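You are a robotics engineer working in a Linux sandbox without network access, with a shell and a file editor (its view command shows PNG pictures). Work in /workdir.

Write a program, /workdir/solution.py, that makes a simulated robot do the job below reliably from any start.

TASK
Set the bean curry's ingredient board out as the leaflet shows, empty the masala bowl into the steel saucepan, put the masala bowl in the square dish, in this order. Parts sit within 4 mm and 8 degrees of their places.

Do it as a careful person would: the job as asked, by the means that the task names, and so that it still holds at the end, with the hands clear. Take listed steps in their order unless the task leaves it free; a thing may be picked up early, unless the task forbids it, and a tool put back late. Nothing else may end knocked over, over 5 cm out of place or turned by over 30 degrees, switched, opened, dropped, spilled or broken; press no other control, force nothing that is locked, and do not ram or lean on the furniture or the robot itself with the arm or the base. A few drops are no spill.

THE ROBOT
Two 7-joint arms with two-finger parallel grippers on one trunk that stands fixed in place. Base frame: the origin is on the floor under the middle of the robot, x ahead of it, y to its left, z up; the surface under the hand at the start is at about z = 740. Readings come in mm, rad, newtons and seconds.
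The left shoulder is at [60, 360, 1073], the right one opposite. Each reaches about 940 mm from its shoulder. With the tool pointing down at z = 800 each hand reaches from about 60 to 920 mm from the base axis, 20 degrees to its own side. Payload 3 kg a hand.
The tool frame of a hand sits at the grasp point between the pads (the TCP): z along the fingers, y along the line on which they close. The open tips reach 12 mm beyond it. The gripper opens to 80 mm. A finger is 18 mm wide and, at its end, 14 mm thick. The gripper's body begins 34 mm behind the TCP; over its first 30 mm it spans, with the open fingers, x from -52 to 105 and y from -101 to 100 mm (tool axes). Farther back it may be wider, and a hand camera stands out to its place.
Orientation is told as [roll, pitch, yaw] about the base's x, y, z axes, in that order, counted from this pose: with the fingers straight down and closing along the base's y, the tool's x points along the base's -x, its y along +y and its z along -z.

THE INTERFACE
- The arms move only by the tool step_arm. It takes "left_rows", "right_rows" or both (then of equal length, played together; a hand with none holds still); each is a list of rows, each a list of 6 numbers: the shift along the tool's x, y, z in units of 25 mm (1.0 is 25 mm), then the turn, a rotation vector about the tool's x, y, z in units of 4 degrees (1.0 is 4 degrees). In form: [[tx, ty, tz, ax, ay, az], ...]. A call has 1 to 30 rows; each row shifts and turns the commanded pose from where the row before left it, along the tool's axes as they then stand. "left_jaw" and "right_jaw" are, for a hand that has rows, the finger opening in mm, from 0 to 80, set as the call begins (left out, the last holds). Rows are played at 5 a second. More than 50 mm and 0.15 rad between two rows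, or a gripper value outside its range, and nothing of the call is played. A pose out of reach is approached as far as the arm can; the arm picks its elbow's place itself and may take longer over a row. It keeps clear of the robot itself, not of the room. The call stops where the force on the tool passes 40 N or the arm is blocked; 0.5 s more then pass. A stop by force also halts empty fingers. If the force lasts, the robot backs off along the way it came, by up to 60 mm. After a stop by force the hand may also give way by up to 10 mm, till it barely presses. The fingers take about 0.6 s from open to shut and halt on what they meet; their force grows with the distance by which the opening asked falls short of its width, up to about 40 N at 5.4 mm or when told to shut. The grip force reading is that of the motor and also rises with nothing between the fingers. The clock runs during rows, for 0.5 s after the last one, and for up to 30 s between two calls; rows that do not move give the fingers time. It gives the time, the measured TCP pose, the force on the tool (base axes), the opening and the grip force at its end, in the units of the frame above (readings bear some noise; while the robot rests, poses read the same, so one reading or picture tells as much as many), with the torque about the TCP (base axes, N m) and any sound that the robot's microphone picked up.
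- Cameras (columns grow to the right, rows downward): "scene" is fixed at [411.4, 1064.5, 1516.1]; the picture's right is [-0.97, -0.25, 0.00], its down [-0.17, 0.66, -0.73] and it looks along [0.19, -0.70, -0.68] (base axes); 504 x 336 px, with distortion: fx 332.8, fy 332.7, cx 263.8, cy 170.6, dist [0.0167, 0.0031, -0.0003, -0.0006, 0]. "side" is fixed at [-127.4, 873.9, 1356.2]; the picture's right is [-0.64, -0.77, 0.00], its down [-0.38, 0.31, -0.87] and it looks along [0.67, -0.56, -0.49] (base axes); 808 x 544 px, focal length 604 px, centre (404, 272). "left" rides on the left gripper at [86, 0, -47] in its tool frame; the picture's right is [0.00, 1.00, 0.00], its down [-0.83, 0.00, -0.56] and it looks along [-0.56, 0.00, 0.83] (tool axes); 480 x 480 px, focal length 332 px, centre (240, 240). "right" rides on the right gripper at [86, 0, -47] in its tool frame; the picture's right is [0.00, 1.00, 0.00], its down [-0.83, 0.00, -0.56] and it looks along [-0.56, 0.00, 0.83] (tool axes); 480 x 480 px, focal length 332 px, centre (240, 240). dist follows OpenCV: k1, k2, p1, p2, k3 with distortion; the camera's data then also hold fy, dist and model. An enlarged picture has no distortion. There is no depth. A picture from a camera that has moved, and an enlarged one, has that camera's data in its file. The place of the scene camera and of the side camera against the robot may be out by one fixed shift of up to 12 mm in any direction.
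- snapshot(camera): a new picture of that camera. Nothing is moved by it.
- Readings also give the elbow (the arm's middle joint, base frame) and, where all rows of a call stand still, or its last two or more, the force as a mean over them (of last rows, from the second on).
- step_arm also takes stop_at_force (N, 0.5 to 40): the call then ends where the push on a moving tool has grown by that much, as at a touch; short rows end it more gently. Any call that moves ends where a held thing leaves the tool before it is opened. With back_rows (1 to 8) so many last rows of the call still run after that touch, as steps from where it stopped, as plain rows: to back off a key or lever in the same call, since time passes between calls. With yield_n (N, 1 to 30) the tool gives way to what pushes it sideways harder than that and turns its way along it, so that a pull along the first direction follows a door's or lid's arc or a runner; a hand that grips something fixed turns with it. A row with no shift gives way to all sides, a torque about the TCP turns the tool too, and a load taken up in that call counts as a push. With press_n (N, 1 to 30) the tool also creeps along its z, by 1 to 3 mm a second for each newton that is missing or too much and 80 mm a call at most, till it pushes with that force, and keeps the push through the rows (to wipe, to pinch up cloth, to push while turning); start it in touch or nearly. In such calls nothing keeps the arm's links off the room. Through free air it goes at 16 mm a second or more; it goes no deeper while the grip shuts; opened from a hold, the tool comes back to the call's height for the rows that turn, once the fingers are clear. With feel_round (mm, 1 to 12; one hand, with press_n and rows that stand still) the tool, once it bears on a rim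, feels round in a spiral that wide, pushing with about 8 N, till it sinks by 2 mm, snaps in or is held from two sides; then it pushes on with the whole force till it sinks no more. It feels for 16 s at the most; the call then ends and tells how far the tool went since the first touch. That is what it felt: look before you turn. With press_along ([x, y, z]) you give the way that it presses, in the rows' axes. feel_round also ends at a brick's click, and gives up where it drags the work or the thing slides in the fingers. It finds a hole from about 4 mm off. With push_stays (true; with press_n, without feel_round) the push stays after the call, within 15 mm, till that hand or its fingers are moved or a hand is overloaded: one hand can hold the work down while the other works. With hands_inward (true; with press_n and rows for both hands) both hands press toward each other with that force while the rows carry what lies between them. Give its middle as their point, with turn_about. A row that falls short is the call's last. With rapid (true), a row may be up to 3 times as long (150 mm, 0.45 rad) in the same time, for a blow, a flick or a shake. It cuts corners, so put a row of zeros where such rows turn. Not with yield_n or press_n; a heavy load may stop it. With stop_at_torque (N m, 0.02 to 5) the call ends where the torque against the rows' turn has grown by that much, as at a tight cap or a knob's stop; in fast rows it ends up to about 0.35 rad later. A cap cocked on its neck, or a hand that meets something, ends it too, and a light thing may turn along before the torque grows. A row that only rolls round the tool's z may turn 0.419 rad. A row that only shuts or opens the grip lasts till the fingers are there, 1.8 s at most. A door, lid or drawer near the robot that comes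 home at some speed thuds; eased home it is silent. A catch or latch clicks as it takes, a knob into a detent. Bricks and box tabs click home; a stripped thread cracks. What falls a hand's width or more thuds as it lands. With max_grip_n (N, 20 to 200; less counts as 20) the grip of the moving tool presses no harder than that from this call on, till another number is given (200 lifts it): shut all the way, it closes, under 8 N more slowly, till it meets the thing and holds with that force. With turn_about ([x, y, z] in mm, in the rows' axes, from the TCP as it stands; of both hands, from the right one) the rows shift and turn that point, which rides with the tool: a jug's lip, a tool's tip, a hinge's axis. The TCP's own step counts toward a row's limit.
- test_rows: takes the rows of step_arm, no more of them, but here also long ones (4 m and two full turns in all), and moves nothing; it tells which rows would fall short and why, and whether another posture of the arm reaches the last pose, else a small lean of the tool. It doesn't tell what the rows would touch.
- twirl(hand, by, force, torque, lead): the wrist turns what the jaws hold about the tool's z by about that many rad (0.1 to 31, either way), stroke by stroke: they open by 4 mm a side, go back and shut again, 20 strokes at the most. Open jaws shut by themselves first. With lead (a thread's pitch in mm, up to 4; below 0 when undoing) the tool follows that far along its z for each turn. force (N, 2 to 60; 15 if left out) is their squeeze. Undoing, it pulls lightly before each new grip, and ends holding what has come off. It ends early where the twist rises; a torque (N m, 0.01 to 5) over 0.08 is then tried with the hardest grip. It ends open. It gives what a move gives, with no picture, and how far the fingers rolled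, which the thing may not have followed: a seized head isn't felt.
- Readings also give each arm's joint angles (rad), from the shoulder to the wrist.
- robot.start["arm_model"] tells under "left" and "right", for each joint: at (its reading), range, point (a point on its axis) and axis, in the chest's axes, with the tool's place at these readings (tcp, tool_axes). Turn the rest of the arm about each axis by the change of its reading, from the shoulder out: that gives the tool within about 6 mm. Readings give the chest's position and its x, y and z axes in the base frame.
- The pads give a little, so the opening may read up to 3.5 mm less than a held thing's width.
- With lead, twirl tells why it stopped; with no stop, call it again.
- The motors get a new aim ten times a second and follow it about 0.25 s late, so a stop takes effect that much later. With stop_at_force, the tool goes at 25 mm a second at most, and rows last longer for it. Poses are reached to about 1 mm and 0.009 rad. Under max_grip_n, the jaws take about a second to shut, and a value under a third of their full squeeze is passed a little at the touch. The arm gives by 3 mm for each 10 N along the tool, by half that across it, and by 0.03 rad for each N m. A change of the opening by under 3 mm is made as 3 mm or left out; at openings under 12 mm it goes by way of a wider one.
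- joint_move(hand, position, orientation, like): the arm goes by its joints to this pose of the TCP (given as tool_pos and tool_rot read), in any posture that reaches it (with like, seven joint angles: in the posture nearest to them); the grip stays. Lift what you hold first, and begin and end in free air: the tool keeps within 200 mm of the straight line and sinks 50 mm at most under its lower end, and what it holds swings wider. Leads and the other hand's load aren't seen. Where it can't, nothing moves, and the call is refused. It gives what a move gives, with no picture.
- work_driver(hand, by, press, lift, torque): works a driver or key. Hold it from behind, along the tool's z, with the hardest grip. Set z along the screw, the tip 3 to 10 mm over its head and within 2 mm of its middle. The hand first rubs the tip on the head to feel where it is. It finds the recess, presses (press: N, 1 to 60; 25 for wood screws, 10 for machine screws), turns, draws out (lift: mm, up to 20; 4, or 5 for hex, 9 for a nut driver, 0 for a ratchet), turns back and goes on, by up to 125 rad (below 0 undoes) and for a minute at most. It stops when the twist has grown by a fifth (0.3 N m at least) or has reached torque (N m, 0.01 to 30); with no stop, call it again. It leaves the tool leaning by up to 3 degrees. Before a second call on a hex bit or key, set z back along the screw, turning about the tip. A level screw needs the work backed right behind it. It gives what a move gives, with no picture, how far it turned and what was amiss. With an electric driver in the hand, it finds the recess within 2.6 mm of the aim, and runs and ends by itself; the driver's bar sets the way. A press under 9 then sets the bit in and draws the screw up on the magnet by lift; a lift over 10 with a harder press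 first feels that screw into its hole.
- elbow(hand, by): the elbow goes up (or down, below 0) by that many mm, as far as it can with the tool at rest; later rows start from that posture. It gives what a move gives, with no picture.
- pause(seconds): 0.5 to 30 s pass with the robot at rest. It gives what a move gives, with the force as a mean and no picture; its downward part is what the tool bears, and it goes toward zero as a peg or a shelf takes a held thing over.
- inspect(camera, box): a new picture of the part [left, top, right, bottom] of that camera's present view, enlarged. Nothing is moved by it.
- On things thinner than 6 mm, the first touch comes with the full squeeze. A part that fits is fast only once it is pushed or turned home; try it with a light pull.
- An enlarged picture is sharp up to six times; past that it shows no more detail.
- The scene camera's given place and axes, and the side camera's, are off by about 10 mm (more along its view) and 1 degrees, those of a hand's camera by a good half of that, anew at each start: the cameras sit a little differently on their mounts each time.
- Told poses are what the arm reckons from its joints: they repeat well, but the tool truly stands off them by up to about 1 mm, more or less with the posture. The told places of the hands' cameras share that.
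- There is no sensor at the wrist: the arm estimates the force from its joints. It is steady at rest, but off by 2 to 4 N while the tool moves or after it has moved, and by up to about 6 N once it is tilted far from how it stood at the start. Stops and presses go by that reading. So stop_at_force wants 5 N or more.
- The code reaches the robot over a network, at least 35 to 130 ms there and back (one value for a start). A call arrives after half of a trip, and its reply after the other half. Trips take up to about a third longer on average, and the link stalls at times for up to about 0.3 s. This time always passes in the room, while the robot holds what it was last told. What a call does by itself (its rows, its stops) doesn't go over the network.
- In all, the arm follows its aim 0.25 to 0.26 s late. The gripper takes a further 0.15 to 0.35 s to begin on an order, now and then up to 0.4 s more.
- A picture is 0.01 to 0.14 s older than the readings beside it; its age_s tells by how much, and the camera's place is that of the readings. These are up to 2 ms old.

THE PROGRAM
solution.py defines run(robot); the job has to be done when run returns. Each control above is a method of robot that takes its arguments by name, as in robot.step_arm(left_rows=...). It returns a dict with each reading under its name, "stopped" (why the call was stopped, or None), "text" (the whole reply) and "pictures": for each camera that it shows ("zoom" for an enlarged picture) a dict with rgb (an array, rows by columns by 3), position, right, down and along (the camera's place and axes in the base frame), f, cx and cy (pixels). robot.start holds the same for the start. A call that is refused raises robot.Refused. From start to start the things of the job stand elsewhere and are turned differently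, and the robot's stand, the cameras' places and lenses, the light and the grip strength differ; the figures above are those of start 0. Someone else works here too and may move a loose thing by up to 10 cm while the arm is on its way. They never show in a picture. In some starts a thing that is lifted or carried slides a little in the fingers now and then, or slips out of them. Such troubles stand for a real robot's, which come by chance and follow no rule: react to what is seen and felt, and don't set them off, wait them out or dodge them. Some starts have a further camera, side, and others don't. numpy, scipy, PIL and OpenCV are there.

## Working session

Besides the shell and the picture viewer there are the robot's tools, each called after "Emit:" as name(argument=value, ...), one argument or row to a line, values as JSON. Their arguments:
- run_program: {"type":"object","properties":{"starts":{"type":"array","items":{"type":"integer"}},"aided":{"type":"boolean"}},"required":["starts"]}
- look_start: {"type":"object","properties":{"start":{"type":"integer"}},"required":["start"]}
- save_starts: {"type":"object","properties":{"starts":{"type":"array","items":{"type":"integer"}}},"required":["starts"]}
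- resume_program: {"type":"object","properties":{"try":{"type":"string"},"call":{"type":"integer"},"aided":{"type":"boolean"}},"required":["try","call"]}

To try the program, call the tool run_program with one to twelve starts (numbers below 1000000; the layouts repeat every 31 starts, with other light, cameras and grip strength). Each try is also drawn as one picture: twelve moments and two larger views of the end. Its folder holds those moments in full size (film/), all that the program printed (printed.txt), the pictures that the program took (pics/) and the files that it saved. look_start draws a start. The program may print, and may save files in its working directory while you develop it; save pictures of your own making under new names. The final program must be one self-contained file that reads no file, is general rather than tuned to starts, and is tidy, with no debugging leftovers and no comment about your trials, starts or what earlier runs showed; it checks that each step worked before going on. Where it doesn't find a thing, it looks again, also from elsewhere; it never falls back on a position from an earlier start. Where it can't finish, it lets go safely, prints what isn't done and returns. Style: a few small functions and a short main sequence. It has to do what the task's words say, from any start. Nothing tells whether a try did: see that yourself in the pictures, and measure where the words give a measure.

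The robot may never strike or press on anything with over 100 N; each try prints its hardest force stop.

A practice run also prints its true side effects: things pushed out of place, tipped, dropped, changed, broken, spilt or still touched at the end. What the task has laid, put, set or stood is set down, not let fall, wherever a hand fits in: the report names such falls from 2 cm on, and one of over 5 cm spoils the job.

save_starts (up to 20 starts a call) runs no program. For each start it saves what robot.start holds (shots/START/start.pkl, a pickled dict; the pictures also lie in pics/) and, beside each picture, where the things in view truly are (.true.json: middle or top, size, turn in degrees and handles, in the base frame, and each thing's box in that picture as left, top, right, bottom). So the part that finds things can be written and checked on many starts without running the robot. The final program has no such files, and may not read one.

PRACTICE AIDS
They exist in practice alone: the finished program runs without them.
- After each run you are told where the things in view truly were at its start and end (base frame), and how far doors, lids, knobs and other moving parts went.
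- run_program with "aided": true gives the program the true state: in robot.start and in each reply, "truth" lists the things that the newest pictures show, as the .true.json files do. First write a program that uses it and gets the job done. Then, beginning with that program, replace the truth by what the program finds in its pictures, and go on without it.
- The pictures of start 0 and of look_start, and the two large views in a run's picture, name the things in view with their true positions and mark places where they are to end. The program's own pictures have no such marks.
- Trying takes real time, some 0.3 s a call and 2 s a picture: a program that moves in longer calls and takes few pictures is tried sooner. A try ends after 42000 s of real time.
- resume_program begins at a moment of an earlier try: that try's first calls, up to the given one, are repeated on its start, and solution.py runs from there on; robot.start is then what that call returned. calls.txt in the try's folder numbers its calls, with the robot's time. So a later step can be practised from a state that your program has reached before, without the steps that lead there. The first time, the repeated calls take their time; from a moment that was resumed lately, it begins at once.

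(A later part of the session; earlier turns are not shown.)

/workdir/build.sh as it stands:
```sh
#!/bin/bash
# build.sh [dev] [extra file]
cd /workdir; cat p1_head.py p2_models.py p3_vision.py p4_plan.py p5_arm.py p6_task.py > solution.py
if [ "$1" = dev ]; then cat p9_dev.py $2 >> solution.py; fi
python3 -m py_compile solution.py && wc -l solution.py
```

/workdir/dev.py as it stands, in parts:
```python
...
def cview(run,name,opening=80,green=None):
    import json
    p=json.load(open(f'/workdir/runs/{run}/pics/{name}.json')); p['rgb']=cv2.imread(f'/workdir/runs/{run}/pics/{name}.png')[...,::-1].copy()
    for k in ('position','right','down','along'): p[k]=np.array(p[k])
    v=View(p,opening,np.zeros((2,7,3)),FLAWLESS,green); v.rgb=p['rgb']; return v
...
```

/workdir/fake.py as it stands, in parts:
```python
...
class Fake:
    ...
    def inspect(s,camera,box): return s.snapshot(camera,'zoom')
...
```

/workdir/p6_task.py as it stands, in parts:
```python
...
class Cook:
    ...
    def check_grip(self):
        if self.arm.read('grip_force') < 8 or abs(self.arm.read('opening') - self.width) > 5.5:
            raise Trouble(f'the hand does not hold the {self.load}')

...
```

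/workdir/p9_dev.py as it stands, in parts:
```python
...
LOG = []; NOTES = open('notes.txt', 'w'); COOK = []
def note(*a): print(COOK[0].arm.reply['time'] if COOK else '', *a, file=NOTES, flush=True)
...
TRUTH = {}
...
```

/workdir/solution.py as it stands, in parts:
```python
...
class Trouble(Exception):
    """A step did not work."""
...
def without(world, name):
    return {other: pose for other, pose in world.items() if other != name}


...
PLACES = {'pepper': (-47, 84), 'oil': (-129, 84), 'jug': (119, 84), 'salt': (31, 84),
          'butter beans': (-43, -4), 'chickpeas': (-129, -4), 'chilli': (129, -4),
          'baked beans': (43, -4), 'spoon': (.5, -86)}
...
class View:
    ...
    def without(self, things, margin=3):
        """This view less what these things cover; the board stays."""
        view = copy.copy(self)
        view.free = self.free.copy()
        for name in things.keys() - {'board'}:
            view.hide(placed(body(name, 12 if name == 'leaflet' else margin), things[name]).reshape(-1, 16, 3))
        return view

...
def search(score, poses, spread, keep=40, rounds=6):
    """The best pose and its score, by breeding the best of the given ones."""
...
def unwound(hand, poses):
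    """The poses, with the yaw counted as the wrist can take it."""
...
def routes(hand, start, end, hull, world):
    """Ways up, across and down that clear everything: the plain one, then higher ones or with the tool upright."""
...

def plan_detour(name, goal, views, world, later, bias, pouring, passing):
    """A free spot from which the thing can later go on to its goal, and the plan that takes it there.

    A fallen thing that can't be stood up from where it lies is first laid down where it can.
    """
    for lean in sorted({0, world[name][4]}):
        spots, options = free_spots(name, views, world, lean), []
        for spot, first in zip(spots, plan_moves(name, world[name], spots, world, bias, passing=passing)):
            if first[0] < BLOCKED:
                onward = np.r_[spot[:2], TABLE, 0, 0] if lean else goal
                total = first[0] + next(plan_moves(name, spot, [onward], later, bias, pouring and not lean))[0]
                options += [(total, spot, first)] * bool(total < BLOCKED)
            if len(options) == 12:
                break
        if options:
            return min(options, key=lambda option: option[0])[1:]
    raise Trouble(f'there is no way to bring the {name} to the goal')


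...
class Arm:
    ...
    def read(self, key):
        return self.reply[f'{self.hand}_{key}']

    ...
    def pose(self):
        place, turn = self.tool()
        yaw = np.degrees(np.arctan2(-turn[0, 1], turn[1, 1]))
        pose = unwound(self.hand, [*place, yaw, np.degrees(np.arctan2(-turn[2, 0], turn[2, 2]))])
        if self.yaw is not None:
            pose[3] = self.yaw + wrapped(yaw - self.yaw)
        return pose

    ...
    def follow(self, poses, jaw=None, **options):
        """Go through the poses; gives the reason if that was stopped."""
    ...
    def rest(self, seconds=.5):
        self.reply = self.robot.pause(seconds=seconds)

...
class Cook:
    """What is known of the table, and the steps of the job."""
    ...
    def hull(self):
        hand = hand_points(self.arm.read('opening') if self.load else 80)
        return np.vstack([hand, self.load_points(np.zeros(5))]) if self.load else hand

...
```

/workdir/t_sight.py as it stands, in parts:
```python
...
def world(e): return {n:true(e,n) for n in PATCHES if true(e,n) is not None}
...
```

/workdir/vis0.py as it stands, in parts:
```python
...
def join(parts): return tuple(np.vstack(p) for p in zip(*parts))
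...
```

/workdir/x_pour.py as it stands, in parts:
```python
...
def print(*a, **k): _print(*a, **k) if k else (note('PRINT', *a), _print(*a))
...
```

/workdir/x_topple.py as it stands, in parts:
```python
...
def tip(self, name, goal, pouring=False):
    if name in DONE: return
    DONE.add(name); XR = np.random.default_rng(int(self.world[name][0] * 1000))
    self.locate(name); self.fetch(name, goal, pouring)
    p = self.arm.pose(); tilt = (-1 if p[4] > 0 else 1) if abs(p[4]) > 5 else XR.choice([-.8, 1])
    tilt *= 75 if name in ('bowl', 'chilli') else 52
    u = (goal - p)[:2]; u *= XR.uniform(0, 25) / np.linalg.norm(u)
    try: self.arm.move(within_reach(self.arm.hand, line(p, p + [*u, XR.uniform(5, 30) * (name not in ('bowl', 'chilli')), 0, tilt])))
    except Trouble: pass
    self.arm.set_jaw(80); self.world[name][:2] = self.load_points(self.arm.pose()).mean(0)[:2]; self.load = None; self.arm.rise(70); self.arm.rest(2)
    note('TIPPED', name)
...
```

```bash
cd /workdir; for d in runs/0{2[6-9],3[0-9],4[0-4]}_start*; do if grep -qE "left the tool|does not hold" $d/printed.txt && ! grep -q "TIPPED\|DROP" $d/notes.txt 2>/dev/null; then echo "${d#runs/}: $(sed -E 's/Trouble: //; s/the (left|right) arm did not get there \(stopped in row ([0-9]+).*left the tool.*/SLIP@\2/; s/the hand does not hold the/NOHOLD/; s/no longer see the (.*) at the same place/moved \1/; s/(Not done: [^,]*).*/\1/' $d/printed.txt | uniq | tr '\n' ';' | cut -c1-220)"; fi; done; cat x_topple.py; cat p2_models.py
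```

```text
026_start152: SLIP@4;moved bowl;Done.;
026_start155: NOHOLD spoon;moved spoon;Not done: set out the spoon;
029_start155: NOHOLD jug;Done.;
030_start165: SLIP@18;NOHOLD spoon;Done.;
030_start175: SLIP@22;there is no way to bring the spoon to the goal;Not done: set out the spoon;
031_start188: SLIP@4;Done.;
031_start189: NOHOLD pepper;SLIP@4;there is no way to bring the jug to the goal;Not done: set out the jug;
031_start196: NOHOLD jug;SLIP@4;moved bowl;could not find the bowl;moved bowl;could not find the bowl;Not done: empty the masala bowl;
035_start207: NOHOLD pepper;SLIP@4;Done.;
035_start209: NOHOLD oil;NOHOLD butter beans;moved chilli;Done.;
035_start210: NOHOLD spoon;Done.;
038_start170: the bowl is not in the middle of the dish;NOHOLD bowl;Done.;
039_start213: SLIP@18;could not find the pepper;Not done: set out the pepper;
039_start216: NOHOLD pepper;Done.;
039_start222: SLIP@4;Done.;
040_start189: SLIP@5;moved chickpeas;the right arm did not get there (stopped in row 2 (right hand): the arm was blocked (forearm on something outside); the commanded pose is now the measured one);The bowl has fallen over, so masala m
040_start196: SLIP@14;Done.;
044_start248: NOHOLD pepper;NOHOLD oil;NOHOLD butter beans;Done.;
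044_start249: moved jug;SLIP@13;could not find the spoon;Not done: set out the spoon;
044_start250: SLIP@24;there is no way to bring the pepper to the goal;Not done: set out the pepper;

# ---- practice only: tip things over to exercise the recovery
TRIES = 4
DONE = set()
_print = print
def print(*a, **k): _print(*a, **k) if k else note('PRINT', *a)
def tip(self, name, goal, pouring=False):
    if name in DONE: return
    DONE.add(name); XR = np.random.default_rng(int(self.world[name][0] * 1000))
    self.locate(name); self.fetch(name, goal, pouring)
    p = self.arm.pose(); tilt = (-1 if p[4] > 0 else 1) if abs(p[4]) > 5 else XR.choice([-.8, 1])
    tilt *= 75 if name in ('bowl', 'chilli') else 52
    u = (goal - p)[:2]; u *= XR.uniform(0, 25) / np.linalg.norm(u)
    try: self.arm.move(within_reach(self.arm.hand, line(p, p + [*u, XR.uniform(5, 30) * (name not in ('bowl', 'chilli')), 0, tilt])))
    except Trouble: pass
    self.arm.set_jaw(80); self.world[name][:2] = self.load_points(self.arm.pose()).mean(0)[:2]; self.load = None; self.arm.rise(70); self.arm.rest(2)
    note('TIPPED', name)
_so = Cook.set_out
def set_out(self, name):
    if name in ('chilli', 'pepper', 'chickpeas'): tip(self, name, place_of(name, self.world['board']))
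    _so(self, name); note('SET', name)
Cook.set_out = set_out
_eb = Cook.empty_bowl
def empty_bowl(self):
    tip(self, 'bowl', self.bowl_place(), True); _eb(self); note('SET bowl')
Cook.empty_bowl = empty_bowl
_pe = Cook.persist
def pe(self, step, *a):
    if step.__name__ == 'put_bowl_in_dish' or a == ('spoon',): return True
    if not _pe(self, step, *a): note('GAVE UP', a)
    return True
Cook.persist = pe

# ---------------------------------------------------------------- the things

# The leaflet's order, and each place on the board.
PLACES = {'pepper': (-47, 84), 'oil': (-129, 84), 'jug': (119, 84), 'salt': (31, 84),
          'butter beans': (-43, -4), 'chickpeas': (-129, -4), 'chilli': (129, -4),
          'baked beans': (43, -4), 'spoon': (.5, -86)}
POTS = ('butter beans', 'chickpeas', 'baked beans')
POINTING = ('jug', 'spoon')                         # their turn on the board matters
BOARD_TOP, POCKET_FLOOR, DISH_FLOOR = 18, 11, 4
POCKET_RADIUS = {'pepper': 21.5, 'oil': 21, 'jug': 26, 'salt': 20.5, 'chilli': 25.4,
                 **dict.fromkeys(POTS, 26.4)}

# Height of the grasp over the foot, and the width there.
GRIP = {'pepper': (86, 39), 'oil': (100, 21), 'jug': (58, 54), 'salt': (47, 37), 'chilli': (24, 55),
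        'bowl': (27, 57), 'spoon': (14.5, 13), **dict.fromkeys(POTS, (37, 56))}

# Room that a thing takes up, as upright cylinders (x, radius, height).
SOLID = {'pepper': [(0, 20.5, 103), (0, 6, 111)], 'oil': [(0, 20, 76), (0, 15, 86), (0, 11, 114)],
         'jug': [(0, 28, 75), (34, 6, 68), (42, 6, 68), (-27, 6, 75)], 'salt': [(0, 19.5, 72)],
         'chilli': [(0, 28, 30)], 'bowl': [(0, 29, 35)], 'dish': [(0, 60, 12)],
         'spoon': [(x, 7, 14) for x in range(-113, 70, 14)] + [(85, 21, 14), (99, 21, 14)],
         'pan': [(0, 84, 112)] + [(x, 15, 125) for x in range(90, 215, 20)],
         **dict.fromkeys(POTS, [(0, 29, 50)])}

# Outlines of round things, as cones (radius and height below, radius and height above, rim shows).
CONES = {'pepper': [(19.8, 0, 19.5, 26, 0), (16, 46, 19, 70, 0), (19, 82, 18.7, 94, 1), (4, 105, 3.5, 110, 1)],
         'oil': [(20, 2, 19.8, 30, 0), (18, 34, 18, 62, 1), (10, 99.5, 9.9, 113.5, 1)],
         'jug': [(25, 1.5, 27.7, 74, 1), (21.8, 4, 24, 57, 1)],
         'salt': [(19.5, 2, 19.2, 36, 0), (15.3, 43, 15.5, 44, 0), (15.8, 50.5, 14, 69, 1)],
         'chilli': [(23.8, 1, 27.5, 29.5, 1), (24.6, 29, 24.6, 29, 1)],
         'bowl': [(23, 1, 29, 35, 1), (21, 7, 21, 7, 1)],
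         'pan': [(77, 90, 77, 90, 1)],
         **dict.fromkeys(POTS, [(24.7, 1, 28.9, 49, 1), (25.8, 49, 25.8, 49, 1)])}
SLOT = [(-122.5, -94.2), (57, -94.2), (57, -109), (122.5, -109), (122.5, -63), (57, -63), (57, -77.8),
        (-122.5, -77.8), (-122.5, -94.2)]
EDGES = {'board': np.vstack([hoop(r, BOARD_TOP, 36, *PLACES[n]) for n, r in POCKET_RADIUS.items()]
                            + [strokes([(*p, BOARD_TOP) for p in SLOT]), oblong(180, 122, 15, BOARD_TOP, 9)]),
         'spoon': np.vstack([strokes([(63, 5.6, 7), (-40, 6.8, 7), (-120.7, 6.8, 7), (-120.7, -6.8, 7),
                                      (-40, -6.8, 7), (63, -5.6, 7)], 8), spoon_rim(21)]),
         'dish': np.vstack([oblong(49.5, 49.5, 22, 11, 5), oblong(46, 46, 22, 11.5, 5)])}
JUG_HANDLE = strokes([(29, 3.4, 66), (45, 3.4, 64), (46.5, 0, 62), (45, -3.4, 64), (29, -3.4, 66)], 1.5)

# Colours are log(red / green), log(blue / green) and log(brightness), less those of the table.
# A patch is seen from above ('top'), from the side that it faces ('wall'), or lacks the colour ('not').
GREEN, WOOD, WHITE, STEEL = (0, 0, -.1), (.41, -.24, .15), (.18, .1, .2), (.17, .12, -.6)


def pot_patches(outside, beans):
    return [(wall(27, 15, 40), outside, 'wall'), (disc(16, 42), beans, 'top'), (ring(40, 50), beans, 'not')]


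PATCHES = {
    'pepper': [(wall(19, 12, 55), (.25, -.06, -1.06), 'wall'), (ring(14, 97), (.33, .02, -.85), 'top'),
               (ring(34, 90), (.25, -.02, -1), 'not')],
    'oil': [(wall(18, 15, 42), (.25, -.47, -.34), 'wall'), (disc(13, 62), (.32, -.65, -.05), 'top'),
            (disc(6, 114), (.41, -.16, .06), 'top'), (ring(30, 62), (.35, -.6, -.15), 'not')],
    'jug': [(wall(22, 15, 45), (.42, -.02, -.46), 'wall'), (disc(18, 58), (.78, -.12, -.25), 'top'),
            (ring(38, 58), (.6, -.1, -.3), 'not')],
    'salt': [(wall(18, 12, 36), (.18, .06, -.09), 'wall'), (disc(10, 70), (.19, .17, .3), 'top'),
             (ring(32, 60), WHITE, 'not')],
    'butter beans': pot_patches((-.08, .27, -.58), (.34, -.19, .14)),
    'chickpeas': pot_patches((.27, -.42, -.37), (.46, -.69, -.09)),
    'baked beans': pot_patches((.12, .07, -.09), (.57, -.23, -.09)),
    'chilli': [(wall(26, 8, 22), (-.04, -.04, -.45), 'wall'), (disc(15, 22), (.62, -.12, -.75), 'top'),
               (ring(25.5, 30, 12), (.14, .08, -.05), 'top'), (ring(40, 30), (.5, -.1, -.6), 'not')],
    'spoon': [(disc(14, 8, 92), WOOD, 'top'), (grid(range(-110, 60, 20), [0], [10]), WOOD, 'top'),
              (np.vstack([grid(range(-110, 60, 40), [-16, 16], [7]), grid([-130, 130], [0], [7]),
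                          grid([92], [-29, 29], [7])]), WOOD, 'not')],
    'bowl': [(disc(15, 10), (.63, -.32, -.73), 'top'), (ring(30, 10, 12), (.03, .02, -.12), 'top')],
    'dish': [(disc(34, 4), (.19, .16, .43), 'top'), (ring(70, 0, 12), GREEN, 'top')],
    'pan': [(disc(35, 16), (.22, -.14, .3), 'top'), (ring(72, 90, 12), STEEL, 'top'),
            (ring(100, 100, 12), STEEL, 'not'), (grid(range(120, 200, 12), [0], [100]), (.15, .12, -1.1), 'top')],
    'board': [(frame(170, 114, 18), WOOD, 'top'), (frame(192, 134, 18), WOOD, 'not')],
    'leaflet': [(sheet(np.linspace(-200, 200, 11), [5, 22]), WHITE, 'top'),
                (sheet([-203, 203], range(20, 200, 30)), WHITE, 'top'),
                (grid(np.linspace(-200, 200, 11), [-12], [0]), GREEN, 'top'),
                (sheet([-225, 225], [5, 30, 60]), GREEN, 'top')],
}

# Where the search for a large thing begins.
ANYWHERE = {'board': grid(range(400, 850, 22), range(-300, 450, 22), [TABLE], range(-180, 0, 15), [0]),
            'leaflet': grid(range(650, 1150, 14), range(-300, 600, 25), [TABLE], range(-114, -60, 8), [0])}

# For long things: the patches of a round part that is sought first, and its place along the thing.
MARKS = {'spoon': ([(disc(14, 8), WOOD, 'top'), (ring(32, 7), WOOD, 'not')], 92), 'pan': (PATCHES['pan'][:3], 0)}
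SEARCH_ORDER = ('dish', 'pan', 'spoon', 'oil', 'jug', 'bowl', 'chickpeas', 'baked beans', 'butter beans',
                'chilli', 'salt', 'pepper')          # those that are hardest to mistake come first
CONTENT = {'dish': 'bowl'}                           # what may share a thing's place
LEEWAY = {'spoon': (10, 3), 'dish': (14, 45), 'pan': (22, 0)}      # shift and turn that colours leave open
COLOURED_LENGTH = {'pepper': 100, 'oil': 61, 'jug': 57, 'salt': 48, 'chilli': 30, 'bowl': 30,
                   **dict.fromkeys(POTS, 50)}
ROUND = tuple(COLOURED_LENGTH)                       # these can be stood up again if they fall over
SIDE_COLOUR = {'pepper': (.41, 0, -.8), 'bowl': (.26, .09, -.2), 'chilli': (-.17, -.17, -.22)}
LEAST_SHARPNESS = {'bowl': .4, 'jug': .55, 'pan': .5, 'spoon': 1.05}

# For a fallen thing: how much blunter its outline may be, and how much the outline counts against its colours.
FALLEN_FIT = {**dict.fromkeys(ROUND, (.15, 1)), 'pepper': (.15, 3), 'bowl': (.15, 8), 'oil': (.3, 1)}


def side_patches(name):
    """The patches of a thing that lies on its side, where more light falls on its wall."""
    radius, length = SOLID[name][0][1], COLOURED_LENGTH[name]
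    colour = SIDE_COLOUR.get(name, np.multiply(PATCHES[name][0][1], [1.2, 1.2, 1]) + [.02, .04, .38])
    along, across = np.linspace(8, length - 6, 5), np.array([-.5, 0, .5]) * radius
    back = grid([-.75 * radius], across, along)
    around = np.vstack([grid([0], [-radius - 8, radius + 8], along), grid([-.5 * radius], across, [-14, length + 14])])
    return [(back, colour, 'top'), (around, colour, 'not'), (back, GREEN, 'not')]


def place_of(name, board):
    return shifted(board, *PLACES[name], POCKET_FLOOR)


def body(name, margin=0):
    """Points on a thing's hull in its own frame, sixteen for each of its convex parts."""
    if name == 'leaflet':
        face = sheet([-215 - margin, 215 + margin], np.linspace(-margin, 330, 4))
        return np.vstack([face, face * [1, 1, 0]])
    return np.vstack([ring(r + margin, z, x=x) for x, r, top in SOLID[name] for z in (0, top)])


def over_board(poses, board):
    return (abs((poses[..., :3] - board[:3]) @ axes(board))[..., :2] < [180, 122]).all(-1)


def resting(name, poses, world):
    """The poses at the height of what lies under them; a fallen thing lies on its wall."""
    poses = np.array(poses, float)
    spine = placed(grid([0], [0], np.linspace(0, SOLID[name][0][2], 4)), poses)
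    floor = BOARD_TOP * over_board(spine, world['board']).mean(-1)
    if name in PLACES:
        off = np.linalg.norm((poses - place_of(name, world['board']))[..., :2], axis=-1)
        floor = np.where(off < 8, POCKET_FLOOR, floor)
    if name == 'bowl' and 'dish' in world:
        floor = np.where(np.linalg.norm((poses - world['dish'])[..., :2], axis=-1) < 25, DISH_FLOOR, floor)
    poses[..., 2] = TABLE + floor
    if poses[..., 4].any():
        r0, z0, r1, z1, _ = CONES[name][0]
        poses[..., 2], poses[..., 4] = TABLE + floor + r0, np.degrees(np.arctan2(z1 - z0, r1 - r0))
    return poses
```

```bash
cd /workdir; awk '$2>560 && $2<760' runs/044_start249/calls.txt | awk '{printf "%s %s %s | ", $1,$2,substr($4,1,4)} END {print ""}'; ls runs/044_start249/pics/*.png | sed 's/.*\///; s/.png//' | sort -n | awk -F_ '$1>400 && $1<620' | tr '\n' ' '
```

```text
357 562.2 step | 358 563.4 paus | 359 563.5 snap | 360 564.6 step | 361 567.6 step | 362 569.4 step | 363 570.6 step | 364 570.7 test | 365 573.8 step | 366 575.6 step | 367 577.0 step | 368 577.2 test | 369 581.6 step | 370 582.7 paus | 371 582.9 snap | 372 583.4 test | 373 586.0 step | 374 587.1 paus | 375 587.3 snap | 376 587.7 test | 377 594.3 step | 378 597.3 step | 379 597.5 test | 380 604.1 step | 381 606.7 step | 382 607.8 paus | 383 608.0 snap | 384 608.4 test | 385 615.0 step | 386 617.6 step | 387 618.8 paus | 388 618.9 snap | 389 619.0 test | 390 622.8 step | 391 624.0 paus | 392 624.1 snap | 393 624.2 test | 394 628.6 step | 395 629.8 paus | 396 629.9 snap | 397 630.0 test | 398 633.8 step | 399 635.1 paus | 400 635.2 snap | 401 635.3 test | 402 637.1 step | 403 637.3 test | 404 642.3 step | 405 643.4 paus | 406 643.5 snap | 407 643.7 test | 408 647.7 step | 409 648.8 paus | 410 648.9 snap | 411 649.0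 test | 412 653.1 step | 413 654.2 paus | 414 654.3 snap | 415 654.5 test | 416 658.3 step | 417 659.4 paus | 418 659.5 snap | 419 661.3 test | 420 667.3 step | 421 668.5 paus | 422 668.6 snap | 423 669.0 test | 424 675.7 step | 425 675.8 test | 426 682.5 step | 427 683.7 paus | 428 683.8 snap | 429 684.2 test | 430 690.8 step | 431 691.0 test | 432 697.6 step | 433 701.4 step | 434 702.5 paus | 435 702.6 snap | 436 703.1 test | 437 709.7 step | 438 712.3 step | 439 713.4 paus | 440 713.6 snap | 441 713.7 test | 442 717.7 step | 443 718.8 paus | 444 719.0 snap | 445 719.1 test | 446 723.3 step | 447 724.5 paus | 448 724.6 snap | 449 724.7 test | 450 728.5 step | 451 729.7 paus | 452 729.8 snap | 453 729.9 test | 454 731.8 step | 455 731.9 test | 456 737.1 step | 457 738.2 paus | 458 738.4 snap | 459 738.5 test | 460 742.5 step | 461 743.6 paus | 462 743.7 snap | 463 743.9 test | 464 747.9 step | 465 749.0 paus | 466 749.1 snap | 467 749.3 test | 468 752.9 step | 469 754.0 paus | 470 754.1 snap | 471 756.9 step | 472 757.0 test | 
402_right 414_right 419_right 427_left 433_left 437_left 441_left 445_left 451_right 455_right 460_right 464_right 468_right 474_right 482_left 487_left 491_left 495_left 500_left 506_right 510_right 514_right 518_right 523_right 530_right 537_left 542_left 547_left 551_left 555_left 561_right 565_right 569_right 573_right 578_right 585_right 592_left 598_left 602_left 606_left 610_left 616_right 
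```

```bash
cd /workdir; python3 - <<'EOF'
from dev import *
import inspect; print(inspect.getsource(tile))
ims=[cview('044_start249',n).rgb for n in ('414_right','419_right','427_left','433_left','437_left','474_right')]
cv2.imwrite('v/a.png',np.vstack([np.hstack(ims[:3]),np.hstack(ims[3:])])[...,::-1])
EOF
```

```text
def sheet(ims,cols,name,size=None):
    ims=[cv2.resize(i,size,interpolation=cv2.INTER_AREA) if size else i for i in ims]
    while len(ims)%cols: ims.append(ims[0]*0)
    cv2.imwrite('/workdir/v/'+name+'.png',np.vstack([np.hstack(ims[i:i+cols]) for i in range(0,len(ims),cols)])[:,:,::-1])
```

View /workdir/v/a.png

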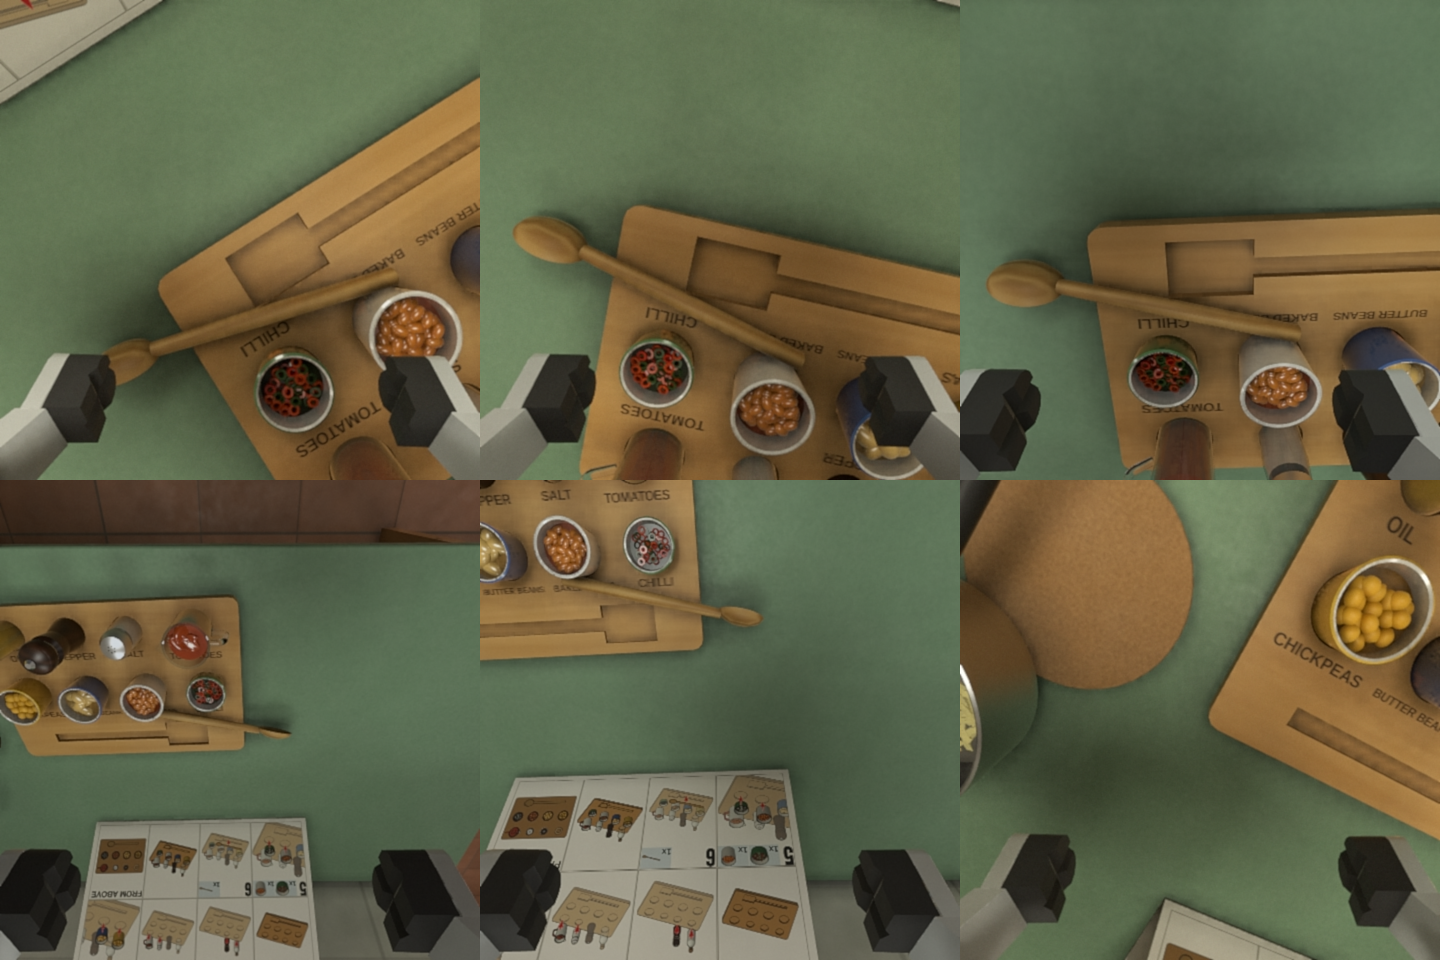

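```bash
cd /workdir; cat > x_drop.py <<'EOF'

# ---- practice only: let each thing go once in mid-carry to exercise the recovery
TRIES = 4
DROP = set(PLACES); DONE = set(); XS = 0
_print = print
def print(*a, **k): _print(*a, **k) if k else note('PRINT', *a)
_tr = Cook.travel
def travel(self, pose, jaw=None):
    name = self.load
    if name in DROP - DONE and sys._getframe(1).f_code.co_name == 'seat':
        DONE.add(name); XR = np.random.default_rng(int(self.world[name][0] * 1000) + XS); arm = self.arm
        way = next(filter(arm.reaches, routes(arm.hand, arm.pose(), unwound(arm.hand, pose), self.hull(), without(self.world, name))), None)
        if way is not None:
            k = int(XR.uniform(.1, .85) * len(way)) + 1
            arm.follow(way[:k]); arm.follow(way[k:k + 3] if k < len(way) else way[-1:], arm.read('opening') + 10)
            note('DROPPED', name, k, len(way), arm.pose()); arm.rest(1)
            raise Trouble('practice drop')
    _tr(self, pose, jaw)
Cook.travel = travel
_pe = Cook.persist
def pe(self, step, *a):
    if step.__name__ in ('put_bowl_in_dish', 'empty_bowl'): return True
    ok = _pe(self, step, *a)
    if a: note('SET' if ok else 'GAVE UP', a[0], TRUTH.get(a[0]), self.world[a[0]])
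    return True
Cook.persist = pe
_sv = Cook.survey
def sv(self, missed=None):
    _sv(self, missed); note('SURVEY', missed, len(LOG) - 1, self.world.get(missed), TRUTH.get(missed))
Cook.survey = sv
EOF
cat > dp.sh <<'EOF'
#!/bin/bash
# dp.sh RUN : outcome of practice drops
for d in /workdir/runs/$1_start*; do echo "== ${d##*/}"; python3 - $d/notes.txt <<'PY'
import sys,re
cur=None
for l in open(sys.argv[1]):
    l=re.sub(r'\s+',' ',l).replace('[ ','[').replace(' ]',']')
    if 'DROPPED' in l: cur=[re.search(r'DROPPED (\D+)',l).group(1)]; first=True
    elif cur is None: continue
    elif ' sight ' in l and first and cur[0] in l:
        cur.append('T'+(re.search(r'T (\[.*?\]|None)',l).group(1))); first=False
    elif 'PRINT' in l and 'practice' not in l: cur.append(l.split('Trouble:')[-1].strip()[:34])
    elif 'SURVEY' in l: cur.append('S')
    elif 'plan_detour' in l and 'TROUBLE' not in l: cur.append('d')
    elif ' SET ' in l or 'GAVE UP' in l:
        o=[x for i,x in enumerate(cur) if i==0 or x!=cur[i-1]]
        print('ok  ' if ' SET ' in l else 'FAIL '+l.split()[0],' | '.join(o)[:230]); cur=None
PY
done
EOF
chmod +x dp.sh; ./build.sh dev x_drop.py
```

```text
1525 solution.py
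```

Emit:
run_program(
  starts=[200,202,204,206,208,210],
  aided=true,
)

```text
start 200: the program ran to its end; ended at 1081 s after 722 calls; force stops 0; side effects: none; picture: runs/045_start200/film.png
truly, at the start (base frame, mm): ingredient board middle [630.0, 120.0, 749.0], turned -91.0 degrees; curry spoon middle [624.0, 345.0, 747.0], turned 0.0 degrees; oil cruet middle [809.0, 285.0, 797.0], turned -177.0 degrees; pepper grinder middle [461.0, 227.0, 795.0], turned 93.0 degrees; salt cellar middle [803.0, 533.0, 776.0], turned 149.0 degrees; tomato jug middle [837.0, -45.0, 778.0], turned -145.0 degrees; chickpea pot middle [823.0, 430.0, 765.0], turned 156.0 degrees; butter bean pot middle [629.0, 430.0, 765.0], turned -99.0 degrees; baked bean pot middle [840.0, 138.0, 765.0], turned 20.0 degrees; chilli dish middle [533.0, 428.0, 755.0], turned -58.0 degrees; masala bowl middle [581.0, -117.0, 757.0], turned -86.0 degrees; steel saucepan middle [837.0, -285.0, 787.0], turned 10.0 degrees; saucer top [505.0, -273.0, 744.0], turned -94.0 degrees; square dish middle [505.0, -273.0, 746.0], turned -94.0 degrees
truly, at the end (base frame, mm): ingredient board middle [630.0, 120.0, 749.0], turned -91.0 degrees; curry spoon middle [620.0, 327.0, 747.0], turned -2.0 degrees; oil cruet middle [716.0, 247.0, 808.0], turned -175.0 degrees; pepper grinder middle [714.0, 164.0, 806.0], turned 20.0 degrees; salt cellar middle [713.0, 87.0, 787.0], turned -127.0 degrees; tomato jug middle [712.0, -12.0, 789.0], turned -91.0 degrees; chickpea pot middle [628.0, 248.0, 776.0], turned 46.0 degrees; butter bean pot middle [627.0, 163.0, 776.0], turned 55.0 degrees; baked bean pot middle [624.0, 77.0, 776.0], turned -158.0 degrees; chilli dish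 middle [623.0, -9.0, 766.0], turned 29.0 degrees; masala bowl middle [581.0, -117.0, 757.0], turned -86.0 degrees; steel saucepan middle [837.0, -285.0, 787.0], turned 10.0 degrees; saucer top [505.0, -273.0, 744.0], turned -94.0 degrees

start 202: the program ran to its end; ended at 1730 s after 1094 calls; force stops 0; side effects: none; picture: runs/045_start202/film.png
truly, at the start (base frame, mm): ingredient board middle [646.0, 66.0, 749.0], turned -89.0 degrees; curry spoon middle [626.0, 288.0, 747.0], turned 0.0 degrees; oil cruet middle [795.0, 346.0, 797.0], turned -73.0 degrees; pepper grinder middle [484.0, 25.0, 795.0], turned 0.0 degrees; salt cellar middle [713.0, 348.0, 776.0], turned -22.0 degrees; tomato jug middle [824.0, 128.0, 778.0], turned 87.0 degrees; chickpea pot middle [620.0, 529.0, 765.0], turned -93.0 degrees; butter bean pot middle [516.0, 514.0, 765.0], turned -154.0 degrees; baked bean pot middle [860.0, 467.0, 765.0], turned 68.0 degrees; chilli dish middle [619.0, 448.0, 755.0], turned 95.0 degrees; masala bowl middle [568.0, -219.0, 757.0], turned -91.0 degrees; steel saucepan middle [850.0, -320.0, 789.0], turned -4.0 degrees; saucer top [539.0, -359.0, 744.0], turned -69.0 degrees
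truly, at the end (base frame, mm): ingredient board middle [646.0, 66.0, 749.0], turned -89.0 degrees; curry spoon middle [560.0, 64.0, 758.0], turned -89.0 degrees; oil cruet middle [728.0, 197.0, 808.0], turned -81.0 degrees; pepper grinder middle [729.0, 115.0, 806.0], turned 85.0 degrees; salt cellar middle [731.0, 36.0, 787.0], turned -77.0 degrees; tomato jug middle [901.0, -180.0, 777.0], turned 49.0 degrees; chickpea pot middle [638.0, 195.0, 776.0], turned -134.0 degrees; butter bean pot middle [641.0, 109.0, 776.0], turned 178.0 degrees; baked bean pot middle [698.0, 152.0, 792.0], turned 103.0 degrees; chilli dish middle [585.0, 260.0, 765.0], turned 40.0 degrees; masala bowl middle [568.0, -219.0, 757.0], turned -91.0 degrees; steel saucepan middle [850.0, -320.0, 789.0], turned -4.0 degrees; saucer top [539.0, -359.0, 744.0], turned -69.0 degrees; square dish middle [539.0, -359.0, 746.0], turned -69.0 degrees

start 204: the program ran to its end; ended at 1511 s after 947 calls; force stops 2, the hardest at 47 N; side effects: none; picture: runs/045_start204/film.png
truly, at the start (base frame, mm): ingredient board middle [516.0, 116.0, 749.0], turned -92.0 degrees; curry spoon middle [526.0, 338.0, 747.0], turned 0.0 degrees; oil cruet middle [690.0, 288.0, 797.0], turned -165.0 degrees; pepper grinder middle [737.0, 167.0, 795.0], turned -175.0 degrees; salt cellar middle [715.0, 424.0, 776.0], turned 170.0 degrees; tomato jug middle [745.0, 29.0, 778.0], turned 7.0 degrees; chickpea pot middle [505.0, 550.0, 765.0], turned -24.0 degrees; butter bean pot middle [430.0, 426.0, 765.0], turned 154.0 degrees; baked bean pot middle [591.0, 479.0, 765.0], turned -8.0 degrees; chilli dish middle [404.0, 556.0, 755.0], turned 35.0 degrees; masala bowl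 middle [417.0, -120.0, 757.0], turned -112.0 degrees; steel saucepan middle [660.0, -246.0, 795.0], turned -22.0 degrees; saucer top [418.0, -277.0, 744.0], turned -104.0 degrees; cork mat middle [600.0, -222.0, 744.0], turned -84.0 degrees
truly, at the end (base frame, mm): ingredient board middle [516.0, 116.0, 749.0], turned -92.0 degrees; curry spoon middle [375.0, 119.0, 747.0], turned -95.0 degrees; oil cruet middle [604.0, 243.0, 808.0], turned -157.0 degrees; pepper grinder middle [602.0, 161.0, 806.0], turned -124.0 degrees; salt cellar middle [598.0, 83.0, 787.0], turned 145.0 degrees; tomato jug middle [597.0, -16.0, 789.0], turned -92.0 degrees; chickpea pot middle [478.0, 327.0, 765.0], turned -81.0 degrees; butter bean pot middle [507.0, 185.0, 783.0], turned -171.0 degrees; baked bean pot middle [558.0, 107.0, 785.0], turned -88.0 degrees; chilli dish middle [511.0, -16.0, 771.0], turned 25.0 degrees; masala bowl middle [417.0, -120.0, 757.0], turned -112.0 degrees; steel saucepan middle [660.0, -246.0, 795.0], turned -22.0 degrees; saucer top [418.0, -277.0, 744.0], turned -104.0 degrees

start 206: the program ran to its end; ended at 1966 s after 1213 calls; force stops 0; side effects: cb butter broken; picture: runs/045_start206/film.png
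truly, at the start (base frame, mm): ingredient board middle [543.0, 25.0, 749.0], turned -85.0 degrees; curry spoon middle [562.0, 284.0, 747.0], turned -9.0 degrees; oil cruet middle [753.0, 243.0, 797.0], turned 128.0 degrees; pepper grinder middle [722.0, 92.0, 795.0], turned 106.0 degrees; salt cellar middle [743.0, 487.0, 776.0], turned 141.0 degrees; tomato jug middle [761.0, -33.0, 778.0], turned -64.0 degrees; chickpea pot middle [648.0, 375.0, 765.0], turned -165.0 degrees; butter bean pot middle [532.0, 378.0, 765.0], turned -109.0 degrees; baked bean pot middle [810.0, 353.0, 765.0], turned 157.0 degrees; chilli dish middle [488.0, 520.0, 755.0], turned -72.0 degrees; masala bowl middle [468.0, -251.0, 757.0], turned 111.0 degrees; steel saucepan middle [727.0, -399.0, 789.0], turned -99.0 degrees; saucer top [528.0, -421.0, 744.0], turned -126.0 degrees; cork mat middle [698.0, -272.0, 744.0], turned -90.0 degrees; square dish middle [528.0, -421.0, 746.0], turned -126.0 degrees
truly, at the end (base frame, mm): ingredient board middle [543.0, 24.0, 749.0], turned -85.0 degrees; curry spoon middle [467.0, 118.0, 765.0], turned -63.0 degrees; oil cruet middle [615.0, 161.0, 808.0], turned 140.0 degrees; pepper grinder middle [624.0, 78.0, 806.0], turned -41.0 degrees; salt cellar middle [630.0, 0.0, 787.0], turned -39.0 degrees; tomato jug middle [638.0, -98.0, 789.0], turned -86.0 degrees; chickpea pot middle [528.0, 153.0, 776.0], turned -178.0 degrees; butter bean pot middle [2534.0, 331.0, -59996.0], turned 118.0 degrees; baked bean pot middle [543.0, -18.0, 776.0], turned -165.0 degrees; chilli dish middle [549.0, -104.0, 766.0], turned 58.0 degrees; masala bowl middle [468.0, -251.0, 757.0], turned 111.0 degrees; steel saucepan middle [727.0, -399.0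, 789.0], turned -99.0 degrees; saucer top [528.0, -421.0, 744.0], turned -126.0 degrees; square dish middle [528.0, -421.0, 746.0], turned -126.0 degrees

start 208: the program ran to its end; ended at 1213 s after 764 calls; force stops 0; side effects: cb chilli was dropped, not set down; cb chickpeas was dropped, not set down; cb pepper was dropped, not set down; picture: runs/045_start208/film.png
truly, at the start (base frame, mm): ingredient board middle [559.0, -58.0, 749.0], turned -86.0 degrees; curry spoon middle [566.0, 176.0, 747.0], turned -1.0 degrees; oil cruet middle [555.0, 262.0, 797.0], turned 48.0 degrees; pepper grinder middle [492.0, 341.0, 795.0], turned 49.0 degrees; salt cellar middle [660.0, 351.0, 776.0], turned 27.0 degrees; tomato jug middle [769.0, -148.0, 778.0], turned -59.0 degrees; chickpea pot middle [754.0, 72.0, 765.0], turned -25.0 degrees; butter bean pot middle [501.0, 454.0, 765.0], turned -116.0 degrees; baked bean pot middle [766.0, -23.0, 765.0], turned -79.0 degrees; chilli dish middle [766.0, 268.0, 755.0], turned 93.0 degrees; masala bowl middle [481.0, -346.0, 757.0], turned -143.0 degrees; steel saucepan middle [679.0, -461.0, 795.0], turned -82.0 degrees; saucer top [474.0, -468.0, 744.0], turned -84.0 degrees
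truly, at the end (base frame, mm): ingredient board middle [559.0, -58.0, 749.0], turned -86.0 degrees; curry spoon middle [505.0, 152.0, 758.0], turned -141.0 degrees; oil cruet middle [635.0, 75.0, 808.0], turned 92.0 degrees; pepper grinder middle [668.0, 174.0, 760.0], turned -118.0 degrees; salt cellar middle [645.0, -84.0, 787.0], turned 7.0 degrees; tomato jug middle [652.0, -181.0, 789.0], turned -86.0 degrees; chickpea pot middle [547.0, 69.0, 776.0], turned -44.0 degrees; butter bean pot middle [591.0, 160.0, 767.0], turned -128.0 degrees; baked bean pot middle [558.0, -103.0, 776.0], turned -55.0 degrees; chilli dish middle [563.0, -188.0, 766.0], turned 18.0 degrees; masala bowl middle [481.0, -346.0, 757.0], turned -143.0 degrees; steel saucepan middle [679.0, -461.0, 795.0], turned -82.0 degrees; saucer top [474.0, -468.0, 744.0], turned -84.0 degrees; square dish middle [474.0, -468.0, 746.0], turned -84.0 degrees

start 210: the program ran to its end; ended at 796 s after 542 calls; force stops 0; side effects: none; picture: runs/045_start210/film.png
truly, at the start (base frame, mm): ingredient board middle [602.0, 101.0, 749.0], turned -92.0 degrees; curry spoon middle [700.0, 340.0, 747.0], turned 4.0 degrees; oil cruet middle [682.0, 439.0, 797.0], turned 50.0 degrees; pepper grinder middle [841.0, 262.0, 795.0], turned -122.0 degrees; salt cellar middle [831.0, 177.0, 776.0], turned 72.0 degrees; tomato jug middle [805.0, 92.0, 778.0], turned 19.0 degrees; chickpea pot middle [571.0, 534.0, 765.0], turned 173.0 degrees; butter bean pot middle [501.0, 422.0, 765.0], turned -80.0 degrees; baked bean pot middle [791.0, 430.0, 765.0], turned -53.0 degrees; chilli dish middle [761.0, 557.0, 755.0], turned 58.0 degrees; masala bowl middle [532.0, -173.0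, 757.0], turned 113.0 degrees; steel saucepan middle [811.0, -313.0, 791.0], turned 8.0 degrees; saucer top [519.0, -309.0, 744.0], turned -91.0 degrees; cork mat middle [710.0, -213.0, 744.0], turned -106.0 degrees; square dish middle [519.0, -309.0, 746.0], turned -91.0 degrees
truly, at the end (base frame, mm): ingredient board middle [602.0, 101.0, 749.0], turned -92.0 degrees; curry spoon middle [643.0, 303.0, 747.0], turned 2.0 degrees; oil cruet middle [690.0, 226.0, 808.0], turned -3.0 degrees; pepper grinder middle [915.0, 331.0, 760.0], turned 167.0 degrees; salt cellar middle [686.0, 66.0, 787.0], turned 43.0 degrees; tomato jug middle [851.0, 124.0, 774.0], turned 110.0 degrees; chickpea pot middle [602.0, 230.0, 776.0], turned 114.0 degrees; butter bean pot middle [599.0, 144.0, 776.0], turned -56.0 degrees; baked bean pot middle [596.0, 58.0, 776.0], turned -14.0 degrees; chilli dish middle [594.0, -29.0, 766.0], turned 12.0 degrees; masala bowl middle [532.0, -173.0, 757.0], turned 113.0 degrees; steel saucepan middle [811.0, -313.0, 791.0], turned 8.0 degrees; saucer top [519.0, -309.0, 744.0], turned -91.0 degrees
```

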